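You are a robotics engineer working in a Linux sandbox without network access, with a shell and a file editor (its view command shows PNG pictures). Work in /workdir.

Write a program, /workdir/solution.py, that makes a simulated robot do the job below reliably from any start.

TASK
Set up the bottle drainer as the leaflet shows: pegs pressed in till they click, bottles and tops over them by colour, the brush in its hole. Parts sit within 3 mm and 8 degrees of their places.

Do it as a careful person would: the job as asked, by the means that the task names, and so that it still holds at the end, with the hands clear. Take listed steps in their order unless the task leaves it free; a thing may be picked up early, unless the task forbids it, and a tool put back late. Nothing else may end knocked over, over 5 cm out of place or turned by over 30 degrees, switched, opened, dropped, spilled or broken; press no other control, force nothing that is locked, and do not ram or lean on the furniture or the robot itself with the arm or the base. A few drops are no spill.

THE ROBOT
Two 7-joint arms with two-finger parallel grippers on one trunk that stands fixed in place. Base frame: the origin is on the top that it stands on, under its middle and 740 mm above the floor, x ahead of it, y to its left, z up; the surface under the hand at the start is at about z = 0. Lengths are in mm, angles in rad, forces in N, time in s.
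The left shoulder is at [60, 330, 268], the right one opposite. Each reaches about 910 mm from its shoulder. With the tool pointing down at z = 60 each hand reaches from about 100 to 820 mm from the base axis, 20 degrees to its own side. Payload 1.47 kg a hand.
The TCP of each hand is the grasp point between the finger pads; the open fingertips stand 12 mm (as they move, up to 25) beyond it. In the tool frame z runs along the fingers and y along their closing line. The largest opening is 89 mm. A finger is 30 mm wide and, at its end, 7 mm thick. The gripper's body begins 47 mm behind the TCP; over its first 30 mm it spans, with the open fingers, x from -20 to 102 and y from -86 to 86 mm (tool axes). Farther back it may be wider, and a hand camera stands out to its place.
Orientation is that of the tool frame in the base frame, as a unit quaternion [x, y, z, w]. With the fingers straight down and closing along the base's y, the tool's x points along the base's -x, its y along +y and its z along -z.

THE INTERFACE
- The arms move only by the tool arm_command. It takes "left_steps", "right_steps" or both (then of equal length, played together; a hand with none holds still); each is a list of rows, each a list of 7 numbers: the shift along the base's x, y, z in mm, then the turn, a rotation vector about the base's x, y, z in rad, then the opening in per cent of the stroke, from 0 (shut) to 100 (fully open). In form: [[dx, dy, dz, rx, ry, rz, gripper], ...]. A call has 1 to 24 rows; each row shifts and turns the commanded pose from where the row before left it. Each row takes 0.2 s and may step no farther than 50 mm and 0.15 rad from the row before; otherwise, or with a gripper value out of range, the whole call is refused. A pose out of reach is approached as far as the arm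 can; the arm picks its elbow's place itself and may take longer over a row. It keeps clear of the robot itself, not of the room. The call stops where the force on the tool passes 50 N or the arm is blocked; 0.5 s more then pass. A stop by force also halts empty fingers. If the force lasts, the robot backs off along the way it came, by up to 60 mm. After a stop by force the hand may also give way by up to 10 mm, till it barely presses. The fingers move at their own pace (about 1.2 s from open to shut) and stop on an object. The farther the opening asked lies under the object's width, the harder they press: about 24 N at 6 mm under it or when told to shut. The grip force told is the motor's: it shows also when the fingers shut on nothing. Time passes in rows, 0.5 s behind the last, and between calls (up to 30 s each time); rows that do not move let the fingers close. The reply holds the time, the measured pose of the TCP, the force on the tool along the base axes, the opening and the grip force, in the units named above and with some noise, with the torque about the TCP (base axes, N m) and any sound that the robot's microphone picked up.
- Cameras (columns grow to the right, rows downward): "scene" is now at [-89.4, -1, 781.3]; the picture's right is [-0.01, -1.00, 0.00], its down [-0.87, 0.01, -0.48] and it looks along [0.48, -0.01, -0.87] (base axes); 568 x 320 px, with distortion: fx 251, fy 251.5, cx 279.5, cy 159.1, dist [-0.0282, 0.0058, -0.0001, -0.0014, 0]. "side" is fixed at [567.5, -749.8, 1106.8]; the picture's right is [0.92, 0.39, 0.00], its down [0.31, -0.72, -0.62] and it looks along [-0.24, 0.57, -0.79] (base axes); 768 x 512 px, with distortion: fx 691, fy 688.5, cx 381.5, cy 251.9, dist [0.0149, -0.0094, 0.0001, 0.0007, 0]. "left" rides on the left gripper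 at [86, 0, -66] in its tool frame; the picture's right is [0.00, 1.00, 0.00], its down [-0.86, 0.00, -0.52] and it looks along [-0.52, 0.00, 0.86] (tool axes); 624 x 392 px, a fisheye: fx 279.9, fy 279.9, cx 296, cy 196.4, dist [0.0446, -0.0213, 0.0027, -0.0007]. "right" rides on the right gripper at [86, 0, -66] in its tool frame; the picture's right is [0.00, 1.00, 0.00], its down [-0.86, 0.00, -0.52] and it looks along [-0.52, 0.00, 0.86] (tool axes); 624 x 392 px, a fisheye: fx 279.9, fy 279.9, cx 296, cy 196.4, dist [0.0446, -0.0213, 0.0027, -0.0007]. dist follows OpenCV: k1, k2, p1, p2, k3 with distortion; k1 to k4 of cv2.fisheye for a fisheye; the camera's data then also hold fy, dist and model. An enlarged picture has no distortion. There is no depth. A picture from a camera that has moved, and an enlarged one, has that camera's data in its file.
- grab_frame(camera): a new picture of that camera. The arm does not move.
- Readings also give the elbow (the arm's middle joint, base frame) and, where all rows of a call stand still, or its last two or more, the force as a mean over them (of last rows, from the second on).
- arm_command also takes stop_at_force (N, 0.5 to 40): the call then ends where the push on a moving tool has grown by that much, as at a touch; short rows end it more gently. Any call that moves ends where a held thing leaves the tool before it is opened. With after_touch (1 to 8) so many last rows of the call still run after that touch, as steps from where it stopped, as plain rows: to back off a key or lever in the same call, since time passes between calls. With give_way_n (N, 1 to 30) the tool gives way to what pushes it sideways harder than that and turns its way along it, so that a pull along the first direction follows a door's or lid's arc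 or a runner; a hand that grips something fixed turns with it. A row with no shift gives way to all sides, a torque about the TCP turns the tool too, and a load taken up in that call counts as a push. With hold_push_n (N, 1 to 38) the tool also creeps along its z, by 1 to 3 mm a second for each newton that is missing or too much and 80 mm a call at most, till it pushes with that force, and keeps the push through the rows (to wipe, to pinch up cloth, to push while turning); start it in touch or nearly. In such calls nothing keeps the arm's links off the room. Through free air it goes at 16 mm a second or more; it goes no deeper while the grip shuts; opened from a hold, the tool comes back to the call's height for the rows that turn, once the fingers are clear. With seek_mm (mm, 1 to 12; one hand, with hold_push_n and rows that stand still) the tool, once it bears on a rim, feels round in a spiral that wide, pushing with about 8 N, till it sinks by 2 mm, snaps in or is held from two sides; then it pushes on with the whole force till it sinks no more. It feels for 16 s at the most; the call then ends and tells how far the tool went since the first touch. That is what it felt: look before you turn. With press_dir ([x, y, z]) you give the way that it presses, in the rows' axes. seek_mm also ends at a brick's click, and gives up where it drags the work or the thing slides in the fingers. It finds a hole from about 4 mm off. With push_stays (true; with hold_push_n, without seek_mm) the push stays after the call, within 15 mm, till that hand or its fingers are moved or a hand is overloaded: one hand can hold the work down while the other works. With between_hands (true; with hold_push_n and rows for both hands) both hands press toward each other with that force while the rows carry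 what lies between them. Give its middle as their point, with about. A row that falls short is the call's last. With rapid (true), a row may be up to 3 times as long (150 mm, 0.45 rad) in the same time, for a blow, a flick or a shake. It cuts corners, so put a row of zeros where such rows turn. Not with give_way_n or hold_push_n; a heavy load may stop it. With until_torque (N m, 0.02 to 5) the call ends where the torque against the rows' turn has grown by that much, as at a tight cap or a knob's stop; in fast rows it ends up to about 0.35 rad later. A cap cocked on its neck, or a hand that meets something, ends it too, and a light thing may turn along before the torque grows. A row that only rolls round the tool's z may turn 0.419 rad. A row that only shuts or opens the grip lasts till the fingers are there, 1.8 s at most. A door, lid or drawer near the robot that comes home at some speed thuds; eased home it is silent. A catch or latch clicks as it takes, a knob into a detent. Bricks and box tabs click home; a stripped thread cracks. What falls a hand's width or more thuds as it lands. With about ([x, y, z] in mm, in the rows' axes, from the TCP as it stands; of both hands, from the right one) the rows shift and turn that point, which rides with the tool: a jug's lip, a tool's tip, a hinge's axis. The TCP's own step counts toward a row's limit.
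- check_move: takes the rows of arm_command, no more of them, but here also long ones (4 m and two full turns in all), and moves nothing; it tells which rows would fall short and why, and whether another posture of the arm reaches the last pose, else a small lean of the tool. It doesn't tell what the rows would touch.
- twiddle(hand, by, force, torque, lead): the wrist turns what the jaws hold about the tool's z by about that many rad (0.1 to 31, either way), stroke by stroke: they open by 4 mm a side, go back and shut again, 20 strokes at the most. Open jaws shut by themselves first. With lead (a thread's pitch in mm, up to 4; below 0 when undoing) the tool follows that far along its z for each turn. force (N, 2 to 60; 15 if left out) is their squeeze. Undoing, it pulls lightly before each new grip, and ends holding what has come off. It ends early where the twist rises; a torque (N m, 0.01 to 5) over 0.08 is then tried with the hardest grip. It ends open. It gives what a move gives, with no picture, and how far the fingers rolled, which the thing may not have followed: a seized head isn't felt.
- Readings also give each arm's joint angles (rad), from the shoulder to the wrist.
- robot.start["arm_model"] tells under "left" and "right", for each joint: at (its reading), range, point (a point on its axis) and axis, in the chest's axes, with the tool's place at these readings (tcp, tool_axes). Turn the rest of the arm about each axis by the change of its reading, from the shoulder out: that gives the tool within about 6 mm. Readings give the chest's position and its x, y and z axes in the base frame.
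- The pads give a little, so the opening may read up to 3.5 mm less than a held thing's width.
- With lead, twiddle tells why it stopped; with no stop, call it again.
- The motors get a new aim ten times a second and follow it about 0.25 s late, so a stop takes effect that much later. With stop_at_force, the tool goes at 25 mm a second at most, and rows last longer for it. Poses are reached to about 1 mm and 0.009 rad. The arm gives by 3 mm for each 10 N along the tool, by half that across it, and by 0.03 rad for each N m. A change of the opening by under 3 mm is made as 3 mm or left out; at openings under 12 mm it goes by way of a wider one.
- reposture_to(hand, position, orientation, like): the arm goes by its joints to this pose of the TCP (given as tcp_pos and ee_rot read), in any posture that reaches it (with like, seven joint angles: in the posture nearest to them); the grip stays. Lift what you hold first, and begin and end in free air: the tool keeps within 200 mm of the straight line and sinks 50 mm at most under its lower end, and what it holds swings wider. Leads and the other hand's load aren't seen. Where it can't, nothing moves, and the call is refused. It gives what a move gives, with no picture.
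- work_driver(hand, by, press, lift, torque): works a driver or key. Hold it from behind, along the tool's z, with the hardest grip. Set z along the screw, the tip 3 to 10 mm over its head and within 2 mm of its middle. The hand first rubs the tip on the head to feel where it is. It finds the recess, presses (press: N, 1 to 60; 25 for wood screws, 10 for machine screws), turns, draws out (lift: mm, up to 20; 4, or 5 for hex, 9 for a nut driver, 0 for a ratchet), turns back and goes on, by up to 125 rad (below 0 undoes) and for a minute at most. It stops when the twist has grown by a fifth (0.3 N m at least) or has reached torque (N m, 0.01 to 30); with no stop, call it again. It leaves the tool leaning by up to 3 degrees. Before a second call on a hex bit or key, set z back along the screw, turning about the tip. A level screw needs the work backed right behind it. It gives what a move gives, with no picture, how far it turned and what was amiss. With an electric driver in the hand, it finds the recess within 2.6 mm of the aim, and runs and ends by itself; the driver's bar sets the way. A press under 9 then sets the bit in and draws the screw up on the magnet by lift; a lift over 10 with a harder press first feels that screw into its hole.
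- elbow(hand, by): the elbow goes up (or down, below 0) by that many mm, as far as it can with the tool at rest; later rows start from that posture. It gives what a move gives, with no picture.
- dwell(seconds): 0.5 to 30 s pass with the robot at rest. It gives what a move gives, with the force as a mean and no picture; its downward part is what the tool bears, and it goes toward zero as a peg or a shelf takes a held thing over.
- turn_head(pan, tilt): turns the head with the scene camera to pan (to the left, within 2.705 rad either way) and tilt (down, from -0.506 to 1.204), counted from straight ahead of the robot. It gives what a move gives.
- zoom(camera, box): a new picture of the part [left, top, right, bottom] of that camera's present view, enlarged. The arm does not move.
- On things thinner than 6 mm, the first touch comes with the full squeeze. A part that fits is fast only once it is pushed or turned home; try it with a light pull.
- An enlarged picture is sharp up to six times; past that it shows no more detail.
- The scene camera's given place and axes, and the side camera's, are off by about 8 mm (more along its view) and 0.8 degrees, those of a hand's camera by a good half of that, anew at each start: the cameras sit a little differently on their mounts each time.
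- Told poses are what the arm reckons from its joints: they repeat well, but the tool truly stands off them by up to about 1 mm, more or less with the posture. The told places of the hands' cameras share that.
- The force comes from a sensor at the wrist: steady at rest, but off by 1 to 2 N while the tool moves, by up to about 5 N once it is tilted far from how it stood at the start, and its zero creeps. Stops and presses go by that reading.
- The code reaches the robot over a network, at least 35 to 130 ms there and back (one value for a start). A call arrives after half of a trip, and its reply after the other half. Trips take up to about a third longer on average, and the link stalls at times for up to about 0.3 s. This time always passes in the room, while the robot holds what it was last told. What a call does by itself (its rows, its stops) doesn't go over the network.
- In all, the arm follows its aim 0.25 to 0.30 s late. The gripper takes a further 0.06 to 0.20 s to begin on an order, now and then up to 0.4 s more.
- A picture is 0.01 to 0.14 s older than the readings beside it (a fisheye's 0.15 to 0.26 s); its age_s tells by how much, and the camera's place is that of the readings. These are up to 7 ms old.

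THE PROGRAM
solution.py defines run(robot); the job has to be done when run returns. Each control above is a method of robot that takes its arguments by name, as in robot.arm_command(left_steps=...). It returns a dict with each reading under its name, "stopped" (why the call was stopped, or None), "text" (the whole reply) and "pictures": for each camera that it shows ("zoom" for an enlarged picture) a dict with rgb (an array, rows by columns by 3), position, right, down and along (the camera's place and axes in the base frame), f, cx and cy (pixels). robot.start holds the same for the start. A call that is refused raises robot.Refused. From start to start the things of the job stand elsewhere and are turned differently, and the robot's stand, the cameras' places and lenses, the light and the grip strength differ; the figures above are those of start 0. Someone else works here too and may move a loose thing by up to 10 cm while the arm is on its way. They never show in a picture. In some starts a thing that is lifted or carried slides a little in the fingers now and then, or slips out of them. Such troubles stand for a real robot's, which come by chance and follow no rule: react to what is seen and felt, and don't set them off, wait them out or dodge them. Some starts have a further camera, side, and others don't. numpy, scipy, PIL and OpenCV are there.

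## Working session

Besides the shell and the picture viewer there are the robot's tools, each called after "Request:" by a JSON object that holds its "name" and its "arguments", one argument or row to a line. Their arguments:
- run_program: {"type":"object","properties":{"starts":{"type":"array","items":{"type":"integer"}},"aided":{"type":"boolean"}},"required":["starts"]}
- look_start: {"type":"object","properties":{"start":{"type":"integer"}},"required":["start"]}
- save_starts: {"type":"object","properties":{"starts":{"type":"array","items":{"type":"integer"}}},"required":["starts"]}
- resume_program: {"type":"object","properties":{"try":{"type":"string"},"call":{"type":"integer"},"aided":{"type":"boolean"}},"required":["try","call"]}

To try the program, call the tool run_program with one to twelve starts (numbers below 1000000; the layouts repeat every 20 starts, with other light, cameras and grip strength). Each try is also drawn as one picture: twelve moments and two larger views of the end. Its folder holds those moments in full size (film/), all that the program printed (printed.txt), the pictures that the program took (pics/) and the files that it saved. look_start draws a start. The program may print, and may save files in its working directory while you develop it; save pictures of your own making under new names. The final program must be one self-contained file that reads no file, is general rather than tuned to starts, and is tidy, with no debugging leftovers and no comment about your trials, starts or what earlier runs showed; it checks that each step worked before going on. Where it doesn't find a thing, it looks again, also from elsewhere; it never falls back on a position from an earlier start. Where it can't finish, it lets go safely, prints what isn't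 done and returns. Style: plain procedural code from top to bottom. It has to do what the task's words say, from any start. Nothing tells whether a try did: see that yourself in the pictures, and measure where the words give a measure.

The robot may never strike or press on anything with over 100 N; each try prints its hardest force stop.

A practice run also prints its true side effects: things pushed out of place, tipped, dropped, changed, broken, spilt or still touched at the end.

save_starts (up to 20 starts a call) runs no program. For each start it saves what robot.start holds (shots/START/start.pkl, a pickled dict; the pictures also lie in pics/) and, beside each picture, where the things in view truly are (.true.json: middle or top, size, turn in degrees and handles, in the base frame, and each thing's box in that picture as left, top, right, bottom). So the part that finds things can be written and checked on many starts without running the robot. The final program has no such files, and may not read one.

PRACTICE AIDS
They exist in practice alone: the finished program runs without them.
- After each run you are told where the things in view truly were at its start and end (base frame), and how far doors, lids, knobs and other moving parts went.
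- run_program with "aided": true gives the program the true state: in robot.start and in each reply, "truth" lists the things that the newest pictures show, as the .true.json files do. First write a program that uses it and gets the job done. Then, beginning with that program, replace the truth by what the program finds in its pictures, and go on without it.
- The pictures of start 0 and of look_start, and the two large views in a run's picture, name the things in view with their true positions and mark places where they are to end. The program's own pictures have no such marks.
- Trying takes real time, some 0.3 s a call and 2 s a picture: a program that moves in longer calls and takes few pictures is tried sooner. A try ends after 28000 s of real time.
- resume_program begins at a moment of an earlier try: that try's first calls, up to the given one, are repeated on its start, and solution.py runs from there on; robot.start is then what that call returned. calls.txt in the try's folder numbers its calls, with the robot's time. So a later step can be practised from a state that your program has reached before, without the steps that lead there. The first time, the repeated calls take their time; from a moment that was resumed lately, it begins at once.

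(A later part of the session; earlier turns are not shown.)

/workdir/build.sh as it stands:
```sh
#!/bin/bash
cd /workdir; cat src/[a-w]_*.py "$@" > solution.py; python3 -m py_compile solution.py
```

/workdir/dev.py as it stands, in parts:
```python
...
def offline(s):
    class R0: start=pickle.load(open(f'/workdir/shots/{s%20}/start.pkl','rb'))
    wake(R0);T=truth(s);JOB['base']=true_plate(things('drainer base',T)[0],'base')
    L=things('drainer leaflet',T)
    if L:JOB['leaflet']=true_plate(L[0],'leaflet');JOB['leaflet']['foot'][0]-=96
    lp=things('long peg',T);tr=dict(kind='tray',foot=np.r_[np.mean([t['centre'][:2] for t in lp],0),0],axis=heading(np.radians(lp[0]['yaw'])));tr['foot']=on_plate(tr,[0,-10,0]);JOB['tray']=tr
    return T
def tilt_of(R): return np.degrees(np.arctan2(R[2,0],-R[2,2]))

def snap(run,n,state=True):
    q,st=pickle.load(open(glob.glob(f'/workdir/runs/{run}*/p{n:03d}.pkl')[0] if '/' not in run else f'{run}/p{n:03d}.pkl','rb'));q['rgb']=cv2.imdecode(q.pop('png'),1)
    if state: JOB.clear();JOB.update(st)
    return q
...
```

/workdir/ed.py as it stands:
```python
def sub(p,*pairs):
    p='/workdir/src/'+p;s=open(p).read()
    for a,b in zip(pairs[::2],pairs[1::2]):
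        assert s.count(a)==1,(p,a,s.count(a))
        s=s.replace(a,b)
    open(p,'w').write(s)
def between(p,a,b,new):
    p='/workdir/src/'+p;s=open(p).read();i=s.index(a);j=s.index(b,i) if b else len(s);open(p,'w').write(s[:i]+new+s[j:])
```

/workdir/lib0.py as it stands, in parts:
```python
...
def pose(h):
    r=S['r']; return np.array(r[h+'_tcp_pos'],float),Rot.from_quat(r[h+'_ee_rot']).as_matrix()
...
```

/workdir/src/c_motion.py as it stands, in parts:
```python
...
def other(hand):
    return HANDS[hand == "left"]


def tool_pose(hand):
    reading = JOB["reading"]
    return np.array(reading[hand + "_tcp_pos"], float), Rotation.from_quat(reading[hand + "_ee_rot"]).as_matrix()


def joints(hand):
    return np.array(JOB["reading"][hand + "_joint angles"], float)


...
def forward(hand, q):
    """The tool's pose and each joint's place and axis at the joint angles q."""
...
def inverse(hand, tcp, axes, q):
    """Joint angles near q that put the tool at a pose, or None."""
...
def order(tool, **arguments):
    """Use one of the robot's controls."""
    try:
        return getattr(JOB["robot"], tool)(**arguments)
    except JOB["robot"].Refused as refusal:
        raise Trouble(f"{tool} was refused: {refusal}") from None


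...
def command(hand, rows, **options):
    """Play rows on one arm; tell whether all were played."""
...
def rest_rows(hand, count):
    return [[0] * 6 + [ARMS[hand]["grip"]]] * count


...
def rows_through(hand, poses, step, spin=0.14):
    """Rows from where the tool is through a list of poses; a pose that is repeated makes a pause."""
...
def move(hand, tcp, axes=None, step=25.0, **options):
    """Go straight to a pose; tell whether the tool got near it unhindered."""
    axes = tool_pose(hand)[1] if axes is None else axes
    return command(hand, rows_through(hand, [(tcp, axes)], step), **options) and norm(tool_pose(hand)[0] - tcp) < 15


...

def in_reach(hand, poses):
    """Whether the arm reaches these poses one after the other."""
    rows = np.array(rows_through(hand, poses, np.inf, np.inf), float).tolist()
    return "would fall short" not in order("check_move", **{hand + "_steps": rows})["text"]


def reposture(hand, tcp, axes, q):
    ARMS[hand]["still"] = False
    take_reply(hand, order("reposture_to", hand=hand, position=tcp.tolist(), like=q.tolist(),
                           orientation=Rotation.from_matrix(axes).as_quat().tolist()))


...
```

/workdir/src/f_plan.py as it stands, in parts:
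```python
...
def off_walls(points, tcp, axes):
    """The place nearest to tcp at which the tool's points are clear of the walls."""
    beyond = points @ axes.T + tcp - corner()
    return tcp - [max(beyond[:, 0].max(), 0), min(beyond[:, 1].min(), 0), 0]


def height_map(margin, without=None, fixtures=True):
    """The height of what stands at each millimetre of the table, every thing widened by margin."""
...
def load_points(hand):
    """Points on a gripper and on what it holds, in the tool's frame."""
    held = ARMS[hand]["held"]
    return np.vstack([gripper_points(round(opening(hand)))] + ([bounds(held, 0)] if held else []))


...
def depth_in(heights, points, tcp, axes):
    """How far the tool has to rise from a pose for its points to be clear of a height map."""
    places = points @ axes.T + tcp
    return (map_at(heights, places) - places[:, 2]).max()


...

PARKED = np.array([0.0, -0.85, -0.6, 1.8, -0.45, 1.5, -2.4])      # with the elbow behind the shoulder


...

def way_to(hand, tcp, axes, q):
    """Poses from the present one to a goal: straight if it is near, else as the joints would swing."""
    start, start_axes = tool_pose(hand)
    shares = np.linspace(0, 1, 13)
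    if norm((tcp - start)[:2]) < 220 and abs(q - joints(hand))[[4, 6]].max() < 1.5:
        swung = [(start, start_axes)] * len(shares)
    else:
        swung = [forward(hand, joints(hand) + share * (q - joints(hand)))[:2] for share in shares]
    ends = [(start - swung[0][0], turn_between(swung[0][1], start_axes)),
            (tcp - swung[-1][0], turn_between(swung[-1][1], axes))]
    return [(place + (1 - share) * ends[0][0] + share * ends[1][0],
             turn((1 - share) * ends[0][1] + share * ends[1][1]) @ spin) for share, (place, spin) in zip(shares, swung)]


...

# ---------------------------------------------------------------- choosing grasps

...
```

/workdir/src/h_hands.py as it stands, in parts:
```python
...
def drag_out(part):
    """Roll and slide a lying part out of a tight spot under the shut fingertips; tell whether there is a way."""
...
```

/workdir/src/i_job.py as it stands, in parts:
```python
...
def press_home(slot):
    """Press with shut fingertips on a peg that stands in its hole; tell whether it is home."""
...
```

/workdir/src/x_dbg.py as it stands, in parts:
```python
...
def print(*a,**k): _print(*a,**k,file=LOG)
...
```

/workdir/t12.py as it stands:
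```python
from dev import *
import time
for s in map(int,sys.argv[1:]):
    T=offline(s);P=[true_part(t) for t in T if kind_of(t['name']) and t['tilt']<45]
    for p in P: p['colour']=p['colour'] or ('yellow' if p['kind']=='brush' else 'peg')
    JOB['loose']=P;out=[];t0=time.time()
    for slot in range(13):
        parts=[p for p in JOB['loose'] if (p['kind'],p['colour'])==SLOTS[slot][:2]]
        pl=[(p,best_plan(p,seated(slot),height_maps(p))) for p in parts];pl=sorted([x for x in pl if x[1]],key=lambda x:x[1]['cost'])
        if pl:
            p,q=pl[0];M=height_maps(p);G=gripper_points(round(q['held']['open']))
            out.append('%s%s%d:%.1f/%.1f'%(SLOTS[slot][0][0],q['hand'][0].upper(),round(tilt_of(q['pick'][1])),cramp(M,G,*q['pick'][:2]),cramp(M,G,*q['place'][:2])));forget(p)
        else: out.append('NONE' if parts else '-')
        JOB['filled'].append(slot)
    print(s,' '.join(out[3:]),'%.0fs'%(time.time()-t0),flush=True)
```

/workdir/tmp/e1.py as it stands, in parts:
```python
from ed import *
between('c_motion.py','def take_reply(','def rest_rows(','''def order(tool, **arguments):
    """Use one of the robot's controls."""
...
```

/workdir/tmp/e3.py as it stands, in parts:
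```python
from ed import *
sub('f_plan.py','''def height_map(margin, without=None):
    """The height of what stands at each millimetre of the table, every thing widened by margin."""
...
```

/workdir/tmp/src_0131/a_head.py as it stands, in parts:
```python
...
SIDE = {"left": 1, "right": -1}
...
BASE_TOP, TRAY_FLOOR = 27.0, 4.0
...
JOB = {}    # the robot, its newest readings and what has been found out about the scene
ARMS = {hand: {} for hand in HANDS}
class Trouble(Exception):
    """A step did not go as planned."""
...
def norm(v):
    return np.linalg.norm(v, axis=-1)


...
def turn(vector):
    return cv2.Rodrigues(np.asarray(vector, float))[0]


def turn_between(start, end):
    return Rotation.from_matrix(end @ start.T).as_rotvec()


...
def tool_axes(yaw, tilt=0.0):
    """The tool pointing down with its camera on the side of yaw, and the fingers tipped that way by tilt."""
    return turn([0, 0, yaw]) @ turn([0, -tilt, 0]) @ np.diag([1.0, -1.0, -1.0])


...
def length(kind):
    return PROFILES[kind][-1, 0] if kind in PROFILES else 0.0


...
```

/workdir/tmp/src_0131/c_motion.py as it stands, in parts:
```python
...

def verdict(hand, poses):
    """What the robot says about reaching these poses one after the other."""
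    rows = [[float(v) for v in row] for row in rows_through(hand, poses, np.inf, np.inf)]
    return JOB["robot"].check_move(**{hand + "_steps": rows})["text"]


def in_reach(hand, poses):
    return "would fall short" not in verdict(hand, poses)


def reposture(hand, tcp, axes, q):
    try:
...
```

```bash
cd /workdir && cat > tmp/e4.py <<'EOF'
from ed import *
between('f_plan.py','def way_to(','# ---------------------------------------------------------------- choosing grasps','''def swing_to(hand, q):
    """The poses that the tool passes as the joints go evenly to q."""
    return [forward(hand, joints(hand) + share * (q - joints(hand)))[:2] for share in SHARES]


def way_to(hand, tcp, axes, q):
    """Poses from the present one to a goal: straight if it is near, else as the joints would swing."""
    start, start_axes = tool_pose(hand)
    near = norm((tcp - start)[:2]) < 220 and abs(q - joints(hand))[[4, 6]].max() < 1.5
    swung = [(start, start_axes)] * len(SHARES) if near else swing_to(hand, q)
    ends = [(start - swung[0][0], turn_between(swung[0][1], start_axes)),
            (tcp - swung[-1][0], turn_between(swung[-1][1], axes))]
    return [(place + (1 - share) * ends[0][0] + share * ends[1][0],
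             turn((1 - share) * ends[0][1] + share * ends[1][1]) @ spin) for share, (place, spin) in zip(SHARES, swung)]


def travel(hand, tcp, axes, q, below=None):
    """Go up, across and down to a pose, in a posture from which the place below it can be reached."""
    park(other(hand))
    start, points, heights = tool_pose(hand)[0], load_points(hand), height_map(25, fixtures=False)
    way = [(off_walls(points, place, spin), spin) for place, spin in way_to(hand, tcp, axes, q)]
    if not ARMS[hand]["held"] and norm((tcp - start)[:2]) > 100:
        heights = np.maximum(heights, length("brush") + TRAY_FLOOR)
    level = max(start[2], tcp[2], *(place[2] + depth_in(heights, points, place, spin) + 20 for place, spin in way))
    way = [(np.array([*place[:2], level]), spin) for place, spin in way]
    poses, onward = way[:1] + way + way[-1:] + [(tcp, axes)], [] if below is None else [(below, axes)]
    if level < 460 and in_reach(hand, poses + onward):
        ARMS[hand]["parked"] = False
        rows = rows_through(hand, poses, 30 if ARMS[hand]["held"] else 45) + rest_rows(hand, 2)
        if not command(hand, rows) or norm(tool_pose(hand)[0] - tcp) > 20:
            raise Trouble(f"the {hand} arm was stopped on its way")
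        return
    if "no clear posture" in verdict(hand, [(tcp, axes)] + onward):
        raise Trouble(f"the {hand} arm does not reach there")
    high = np.array([*tcp[:2], max(tcp[2], 230 + norm(points[points[:, 2] > 0]).max())])
    move(hand, np.array([*start[:2], max(high[2], start[2])]))
    raised = inverse(hand, high, axes, q)
    q = q if raised is None else raised
    if any(norm(off_walls(points, *pose) - pose[0]) > 10 for pose in swing_to(hand, q)):
        raise Trouble(f"the {hand} arm has no room to swing round")
    ARMS[hand]["parked"] = False
    reposture(hand, high, axes, q)
    if not (in_reach(hand, [(tcp, axes)] + onward) and move(hand, tcp, axes)):
        raise Trouble(f"the {hand} arm cannot get down there")


def park(hand):
    """Fold an arm back to its own side, out of the other's way and of the scene camera's view."""
    if not ARMS[hand]["parked"]:
        x, y, z = tool_pose(hand)[0]
        move(hand, np.array([x, y, max(z, 320)]), step=45)
        if x > 420:
            move(hand, np.array([400, y, max(z, 320)]), step=45)
        reposture(hand, np.array([150.0, SIDE[hand] * 540, 380]), tool_axes(-SIDE[hand] * 1.9), PARKED)
        ARMS[hand]["parked"] = True


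''')
sub('f_plan.py','PARKED = np.array([0.0, -0.85, -0.6, 1.8, -0.45, 1.5, -2.4])      # with the elbow behind the shoulder\n','PARKED = np.array([-0.14, -1.02, -0.47, 2.23, -0.41, 1.86, -2.42])      # with the elbow behind the shoulder\nSHARES = np.linspace(0, 1, 13)\n')
between('c_motion.py','def in_reach(','def reposture(','''def verdict(hand, poses):
    """What the robot says about reaching these poses one after the other."""
    rows = np.array(rows_through(hand, poses, np.inf, np.inf), float).tolist()
    return order("check_move", **{hand + "_steps": rows})["text"]


def in_reach(hand, poses):
    return "would fall short" not in verdict(hand, poses)


''')
EOF
./py tmp/e4.py; (python3 t12.py 2 3 5 7 9 > tmp/a.txt & python3 t12.py 10 13 14 16 19 > tmp/b.txt; wait); cat tmp/a.txt tmp/b.txt
cat > tmp/t.py <<'EOF'
from dev import *
class Stop(Exception):pass
def close_look(part,hand,tcp,axes,hover,q): print('drag',hand,tcp,axes[:,2]);raise Stop
for s in (0,1):
    n=len(glob.glob(f'runs/020_start{s}/p*.pkl'));snap(f'runs/020_start{s}',n);st=dict(JOB);offline(s);JOB.update(st);JOB['filled']=[0,1,2,3,4]
    p=[p for p in JOB['loose'] if p['kind']=='short peg'][0]
    import dev;dev.close_look=close_look
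    try: print(drag_out(p))
    except Stop: pass
def come_over(hand,tcp,axes,*a): print(hand[0]+'%d'%round(tilt_of(axes)),end=' ');raise Stop
dev.come_over=come_over
for s in range(20):
    offline(s);print(s,end=': ')
    for slot in range(6):
        try: press_home(slot)
        except Stop: pass
        except Trouble: print('NONE',end=' ')
        JOB['filled'].append(slot)
    print(end='| ')
EOF
./py tmp/t.py
```

```text
2 sL-14:0.0/0.0 sL-14:0.0/0.2 - bR0:0.0/0.0 bR0:0.0/0.0 bR-14:0.2/0.0 tR-14:0.0/0.2 tR-29:0.0/0.7 tR-14:0.0/0.2 bL0:0.0/0.0 9s
3 sL-14:0.0/0.0 - - bR0:0.0/0.0 bR0:0.0/0.0 bR-29:0.2/0.0 tR14:0.0/0.7 tR-14:0.0/0.2 tR14:0.0/0.2 bL0:0.0/0.0 5s
5 sL-14:0.0/0.0 sL-14:0.0/0.0 - bR29:0.0/0.0 bR0:0.0/0.0 bL29:0.0/0.0 tR29:0.0/0.2 tL-14:0.0/0.2 tR14:0.0/0.2 bL0:0.0/0.0 13s
7 sL-14:0.0/0.0 - - bR0:0.0/0.0 bR0:0.0/0.0 bL-14:0.0/0.0 tR14:0.0/0.2 tL-14:0.0/0.2 tR14:0.0/0.2 bL0:0.0/0.0 6s
9 sL-14:0.0/0.0 - - bR0:0.0/0.0 bR0:0.0/0.0 bR-14:0.0/0.0 tR14:0.0/0.2 tR-29:0.2/0.2 tR-14:0.0/0.2 bL0:0.0/0.0 6s
10 sL-14:0.0/0.0 - - bR14:0.0/0.0 bR0:0.0/0.0 bL14:0.0/0.0 tR29:0.0/0.2 tL-14:0.0/0.2 tR14:0.0/0.2 bL0:0.0/0.0 7s
13 sL14:0.0/0.2 - - bR0:0.0/0.0 bR0:0.0/0.0 bR0:0.0/0.0 tR29:0.0/0.7 tR-29:0.0/0.2 tR-14:0.0/0.2 bR0:0.0/0.0 6s
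14 sL-14:0.0/0.0 - - bR0:0.0/0.0 bR0:0.0/0.0 bR-29:0.0/0.0 tR14:0.0/0.2 tL-14:0.0/0.2 tR-14:0.0/0.2 bL0:0.0/0.0 5s
16 sL0:0.0/0.0 - - bR0:0.0/0.0 bR0:0.0/0.0 bL29:0.0/0.0 tR29:0.0/0.2 tL-14:0.0/0.2 tR-14:0.0/0.2 bL0:0.0/0.0 7s
19 sL-14:0.0/0.0 - - bR0:0.0/0.0 bR0:0.0/0.0 bR-14:0.0/0.0 tR-14:0.0/0.2 tR-29:0.2/0.2 tR-14:0.0/0.2 bL0:0.0/0.0 6s
drag left [254.55 359.23  41.93] [-0.53  0.19 -0.83]
drag left [261.39 355.59  41.92] [-0.4   0.4  -0.83]
0: r0 r0 l0 r0 r0 r0 | 1: l0 l0 r0 l0 l0 r0 | 2: l0 l0 l0 l0 l0 l0 | 3: l0 l0 l0 l0 l0 l0 | 4: l0 l0 r0 l0 l0 l0 | 5: l-13 l0 l0 l0 r0 l0 | 6: l0 l0 r0 l0 l0 r0 | 7: l0 l0 l0 r0 l0 l0 | 8: l0 l0 l0 r0 l0 l0 | 9: r0 r0 l0 r0 r0 l0 | 10: l0 l0 l0 l0 r0 l0 | 11: l0 l0 l0 r0 r0 l0 | 12: r0 r0 r0 r0 l0 l0 | 13: l0 r0 r0 l13 r0 r0 | 14: l0 l0 l0 r0 l0 l0 | 15: r0 l0 l0 l0 l0 l0 | 16: r0 l0 l0 r0 r0 l0 | 17: l0 l0 r0 l0 l0 l0 | 18: r0 l0 l0 r0 l0 l0 | 19: l0 r0 l0 l0 l0 l0 | 
```

```bash
cd /workdir && ./build.sh src/x_dbg.py
```

```text
(no output)
```

Request:
{"name": "run_program", "arguments": {
  "starts": [20,21,25,33],
  "aided": true
}}

```text
start 20: the program ran to its end; ended at 1465 s after 918 calls; force stops 0; side effects: none; picture: runs/023_start20/film.png
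truly, at the start (base frame, mm): drainer base middle [294.0, -50.0, 14.0], turned -176.0 degrees; pink baby bottle middle [347.0, -344.0, 57.0], turned -78.0 degrees; pink bottle top middle [414.0, -239.0, 30.0], turned -78.0 degrees; green baby bottle middle [433.0, -325.0, 57.0], turned -78.0 degrees; green bottle top middle [214.0, -265.0, 30.0], turned -129.0 degrees; blue baby bottle middle [241.0, -365.0, 57.0], turned 169.0 degrees; blue bottle top middle [328.0, -258.0, 30.0], turned -78.0 degrees; teat brush middle [446.0, 292.0, 79.0], turned -87.0 degrees; long peg middle [358.0, 343.0, 54.0], turned -87.0 degrees; long peg middle [361.0, 288.0, 54.0], turned -87.0 degrees; long peg middle [363.0, 233.0, 54.0], turned -87.0 degrees; short peg middle [253.0, 364.0, 11.0], turned -19.0 degrees; short peg middle [225.0, 310.0, 11.0], turned 104.0 degrees; short peg middle [273.0, 229.0, 24.0], turned -87.0 degrees; drainer leaflet middle [615.0, -37.0, 133.0], turned -91.0 degrees; cream tray middle [338.0, -301.0, 6.0], turned -78.0 degrees
truly, at the end (base frame, mm): drainer base middle [292.0, -48.0, 14.0], turned -176.0 degrees; pink baby bottle middle [347.0, -344.0, 57.0], turned -78.0 degrees; pink bottle top middle [414.0, -239.0, 30.0], turned -78.0 degrees; green baby bottle middle [433.0, -325.0, 57.0], turned -78.0 degrees; green bottle top middle [214.0, -265.0, 30.0], turned -129.0 degrees; blue baby bottle middle [241.0, -365.0, 57.0], turned 169.0 degrees; blue bottle top middle [328.0, -258.0, 30.0], turned -78.0 degrees; teat brush middle [629.0, 266.0, 79.0], turned -90.0 degrees; long peg middle [325.0, -82.0, 64.0], turned -27.0 degrees; long peg middle [245.0, -87.0, 63.0], turned -87.0 degrees; long peg middle [405.0, -77.0, 63.0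], turned -89.0 degrees; short peg middle [440.0, 349.0, 11.0], turned 67.0 degrees; short peg middle [320.0, -6.0, 33.0], turned 75.0 degrees; short peg middle [399.0, -1.0, 33.0], turned -101.0 degrees; yellow tea towel middle [288.0, -587.0, 28.0], its own corners [[285.0, -630.0, 1.0], [256.0, -708.0, 1.0], [338.0, -592.0, 1.0], [334.0, -452.0, 1.0]], 19% lying open; orange t-shirt middle [158.0, 714.0, 32.0], its own corners (two of the hem, then the upper outer ends) [[71.0, 706.0, 2.0], [144.0, 719.0, 1.0], [204.0, 616.0, 1.0], [100.0, 790.0, 1.0]], the middle of its top edge [246.0, 691.0, 2.0], 21% lying open

start 21: the program ran to its end; ended at 1392 s after 920 calls; force stops 0; side effects: none; picture: runs/023_start21/film.png
truly, at the start (base frame, mm): drainer base middle [385.0, 42.0, 14.0], turned -88.0 degrees; pink baby bottle middle [337.0, -326.0, 57.0], turned -86.0 degrees; pink bottle top middle [418.0, -232.0, 30.0], turned -86.0 degrees; green baby bottle middle [425.0, -320.0, 57.0], turned -86.0 degrees; green bottle top middle [230.0, -233.0, 30.0], turned 75.0 degrees; blue baby bottle middle [225.0, -321.0, 57.0], turned 107.0 degrees; blue bottle top middle [330.0, -238.0, 30.0], turned -86.0 degrees; teat brush middle [435.0, 330.0, 79.0], turned -90.0 degrees; long peg middle [350.0, 385.0, 54.0], turned -90.0 degrees; long peg middle [350.0, 330.0, 54.0], turned -90.0 degrees; long peg middle [350.0, 275.0, 54.0], turned -90.0 degrees; short peg middle [260.0, 385.0, 24.0], turned -90.0 degrees; short peg middle [257.0, 357.0, 11.0], turned -45.0 degrees; short peg middle [260.0, 275.0, 24.0], turned -90.0 degrees; grey tray middle [340.0, 330.0, 13.0], turned -90.0 degrees; drainer leaflet middle [609.0, 22.0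, 133.0], turned -88.0 degrees
truly, at the end (base frame, mm): drainer base middle [381.0, 45.0, 14.0], turned -87.0 degrees; pink baby bottle middle [412.0, 155.0, 80.0], turned -85.0 degrees; pink bottle top middle [336.0, 153.0, 53.0], turned -27.0 degrees; green baby bottle middle [415.0, 77.0, 80.0], turned -85.0 degrees; green bottle top middle [339.0, 73.0, 53.0], turned 150.0 degrees; blue baby bottle middle [420.0, -3.0, 80.0], turned -149.0 degrees; blue bottle top middle [343.0, -6.0, 53.0], turned -57.0 degrees; teat brush middle [386.0, -75.0, 82.0], turned -165.0 degrees; long peg middle [416.0, 76.0, 63.0], turned -89.0 degrees; long peg middle [420.0, -3.0, 63.0], turned -165.0 degrees; long peg middle [412.0, 156.0, 64.0], turned -89.0 degrees; short peg middle [340.0, 73.0, 33.0], turned 135.0 degrees; short peg middle [344.0, -7.0, 34.0], turned -133.0 degrees; short peg middle [336.0, 153.0, 33.0], turned 0.0 degrees; glass brush middle [350.0, -735.0, 99.0], turned -90.0 degrees; yellow tea towel middle [288.0, -537.0, 28.0], its own corners [[285.0, -580.0, 1.0], [256.0, -658.0, 1.0], [338.0, -542.0, 1.0], [334.0, -402.0, 1.0]], 19% lying open

start 25: the program ran to its end; ended at 1198 s after 892 calls; force stops 1, the hardest at 50 N; side effects: none; picture: runs/023_start25/film.png
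truly, at the start (base frame, mm): drainer base middle [278.0, 177.0, 14.0], turned -13.0 degrees; pink baby bottle middle [291.0, -194.0, 57.0], turned -94.0 degrees; pink bottle top middle [385.0, -112.0, 30.0], turned -94.0 degrees; green baby bottle middle [379.0, -200.0, 57.0], turned -94.0 degrees; green bottle top middle [219.0, -87.0, 30.0], turned 139.0 degrees; blue baby bottle middle [32.0, -196.0, 53.0], turned -178.0 degrees; blue bottle top middle [297.0, -106.0, 30.0], turned -94.0 degrees; teat brush middle [383.0, 425.0, 79.0], turned -87.0 degrees; long peg middle [295.0, 476.0, 54.0], turned -87.0 degrees; long peg middle [298.0, 421.0, 54.0], turned -87.0 degrees; long peg middle [301.0, 366.0, 54.0], turned -87.0 degrees; short peg middle [171.0, 482.0, 11.0], turned 169.0 degrees; short peg middle [208.0, 416.0, 24.0], turned -87.0 degrees; short peg middle [211.0, 361.0, 24.0], turned -87.0 degrees; drainer leaflet middle [562.0, 147.0, 133.0], turned -89.0 degrees; grey tray middle [288.0, 420.0, 13.0], turned -87.0 degrees
truly, at the end (base frame, mm): drainer base middle [271.0, 182.0, 14.0], turned -14.0 degrees; pink baby bottle middle [171.0, 243.0, 80.0], turned -168.0 degrees; pink bottle top middle [154.0, 169.0, 53.0], turned 25.0 degrees; green baby bottle middle [250.0, 223.0, 80.0], turned 11.0 degrees; green bottle top middle [232.0, 150.0, 53.0], turned 125.0 degrees; blue baby bottle middle [328.0, 204.0, 80.0], turned -106.0 degrees; blue bottle top middle [308.0, 131.0, 53.0], turned -94.0 degrees; teat brush middle [387.0, 153.0, 82.0], turned -132.0 degrees; long peg middle [172.0, 243.0, 63.0], turned 168.0 degrees; long peg middle [328.0, 205.0, 63.0], turned -89.0 degrees; long peg middle [250.0, 224.0, 63.0], turned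 -87.0 degrees; short peg middle [310.0, 131.0, 33.0], turned -136.0 degrees; short peg middle [154.0, 169.0, 34.0], turned -163.0 degrees; short peg middle [232.0, 150.0, 33.0], turned -148.0 degrees; glass brush middle [300.0, -635.0, 99.0], turned -90.0 degrees; steel beaker middle [215.0, -635.0, 57.0], turned -90.0 degrees

start 33: the program ran to its end; ended at 1251 s after 784 calls; force stops 1, the hardest at 50 N; side effects: none; picture: runs/023_start33/film.png
truly, at the start (base frame, mm): drainer base middle [315.0, -228.0, 14.0], turned -23.0 degrees; pink baby bottle middle [340.0, -554.0, 57.0], turned -90.0 degrees; pink bottle top middle [428.0, -466.0, 30.0], turned -90.0 degrees; green baby bottle middle [428.0, -554.0, 57.0], turned -90.0 degrees; green bottle top middle [227.0, -462.0, 30.0], turned -172.0 degrees; blue baby bottle middle [53.0, -523.0, 53.0], turned 32.0 degrees; blue bottle top middle [340.0, -466.0, 30.0], turned -90.0 degrees; teat brush middle [435.0, 80.0, 79.0], turned -90.0 degrees; long peg middle [350.0, 135.0, 54.0], turned -90.0 degrees; long peg middle [350.0, 80.0, 54.0], turned -90.0 degrees; long peg middle [350.0, 25.0, 54.0], turned -90.0 degrees; short peg middle [235.0, 160.0, 11.0], turned -18.0 degrees; short peg middle [220.0, 78.0, 11.0], turned -131.0 degrees; short peg middle [260.0, 25.0, 24.0], turned -90.0 degrees; drainer leaflet middle [611.0, -152.0, 133.0], turned -90.0 degrees; grey tray middle [340.0, 80.0, 13.0], turned -90.0 degrees
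truly, at the end (base frame, mm): drainer base middle [313.0, -228.0, 14.0], turned -23.0 degrees; pink baby bottle middle [340.0, -554.0, 57.0], turned -90.0 degrees; pink bottle top middle [428.0, -466.0, 30.0], turned -90.0 degrees; green baby bottle middle [428.0, -554.0, 57.0], turned -90.0 degrees; green bottle top middle [227.0, -462.0, 30.0], turned -172.0 degrees; blue baby bottle middle [53.0, -523.0, 53.0], turned 32.0 degrees; blue bottle top middle [340.0, -466.0, 30.0], turned -90.0 degrees; teat brush middle [436.0, 79.0, 79.0], turned -90.0 degrees; long peg middle [299.0, -183.0, 63.0], turned -44.0 degrees; long peg middle [373.0, -214.0, 63.0], turned -90.0 degrees; long peg middle [226.0, -152.0, 63.0], turned -89.0 degrees; short peg middle [237.0, 164.0, 11.0], turned 72.0 degrees; short peg middle [270.0, -253.0, 33.0], turned -76.0 degrees; short peg middle [196.0, -222.0, 33.0], turned -106.0 degrees; orange t-shirt middle [159.0, 514.0, 32.0], its own corners (two of the hem, then the upper outer ends) [[71.0, 506.0, 2.0], [144.0, 519.0, 1.0], [204.0, 416.0, 1.0], [100.0, 590.0, 1.0]], the middle of its top edge [246.0, 491.0, 2.0], 21% lying open; cream tray middle [340.0, -510.0, 6.0], turned -90.0 degrees
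```

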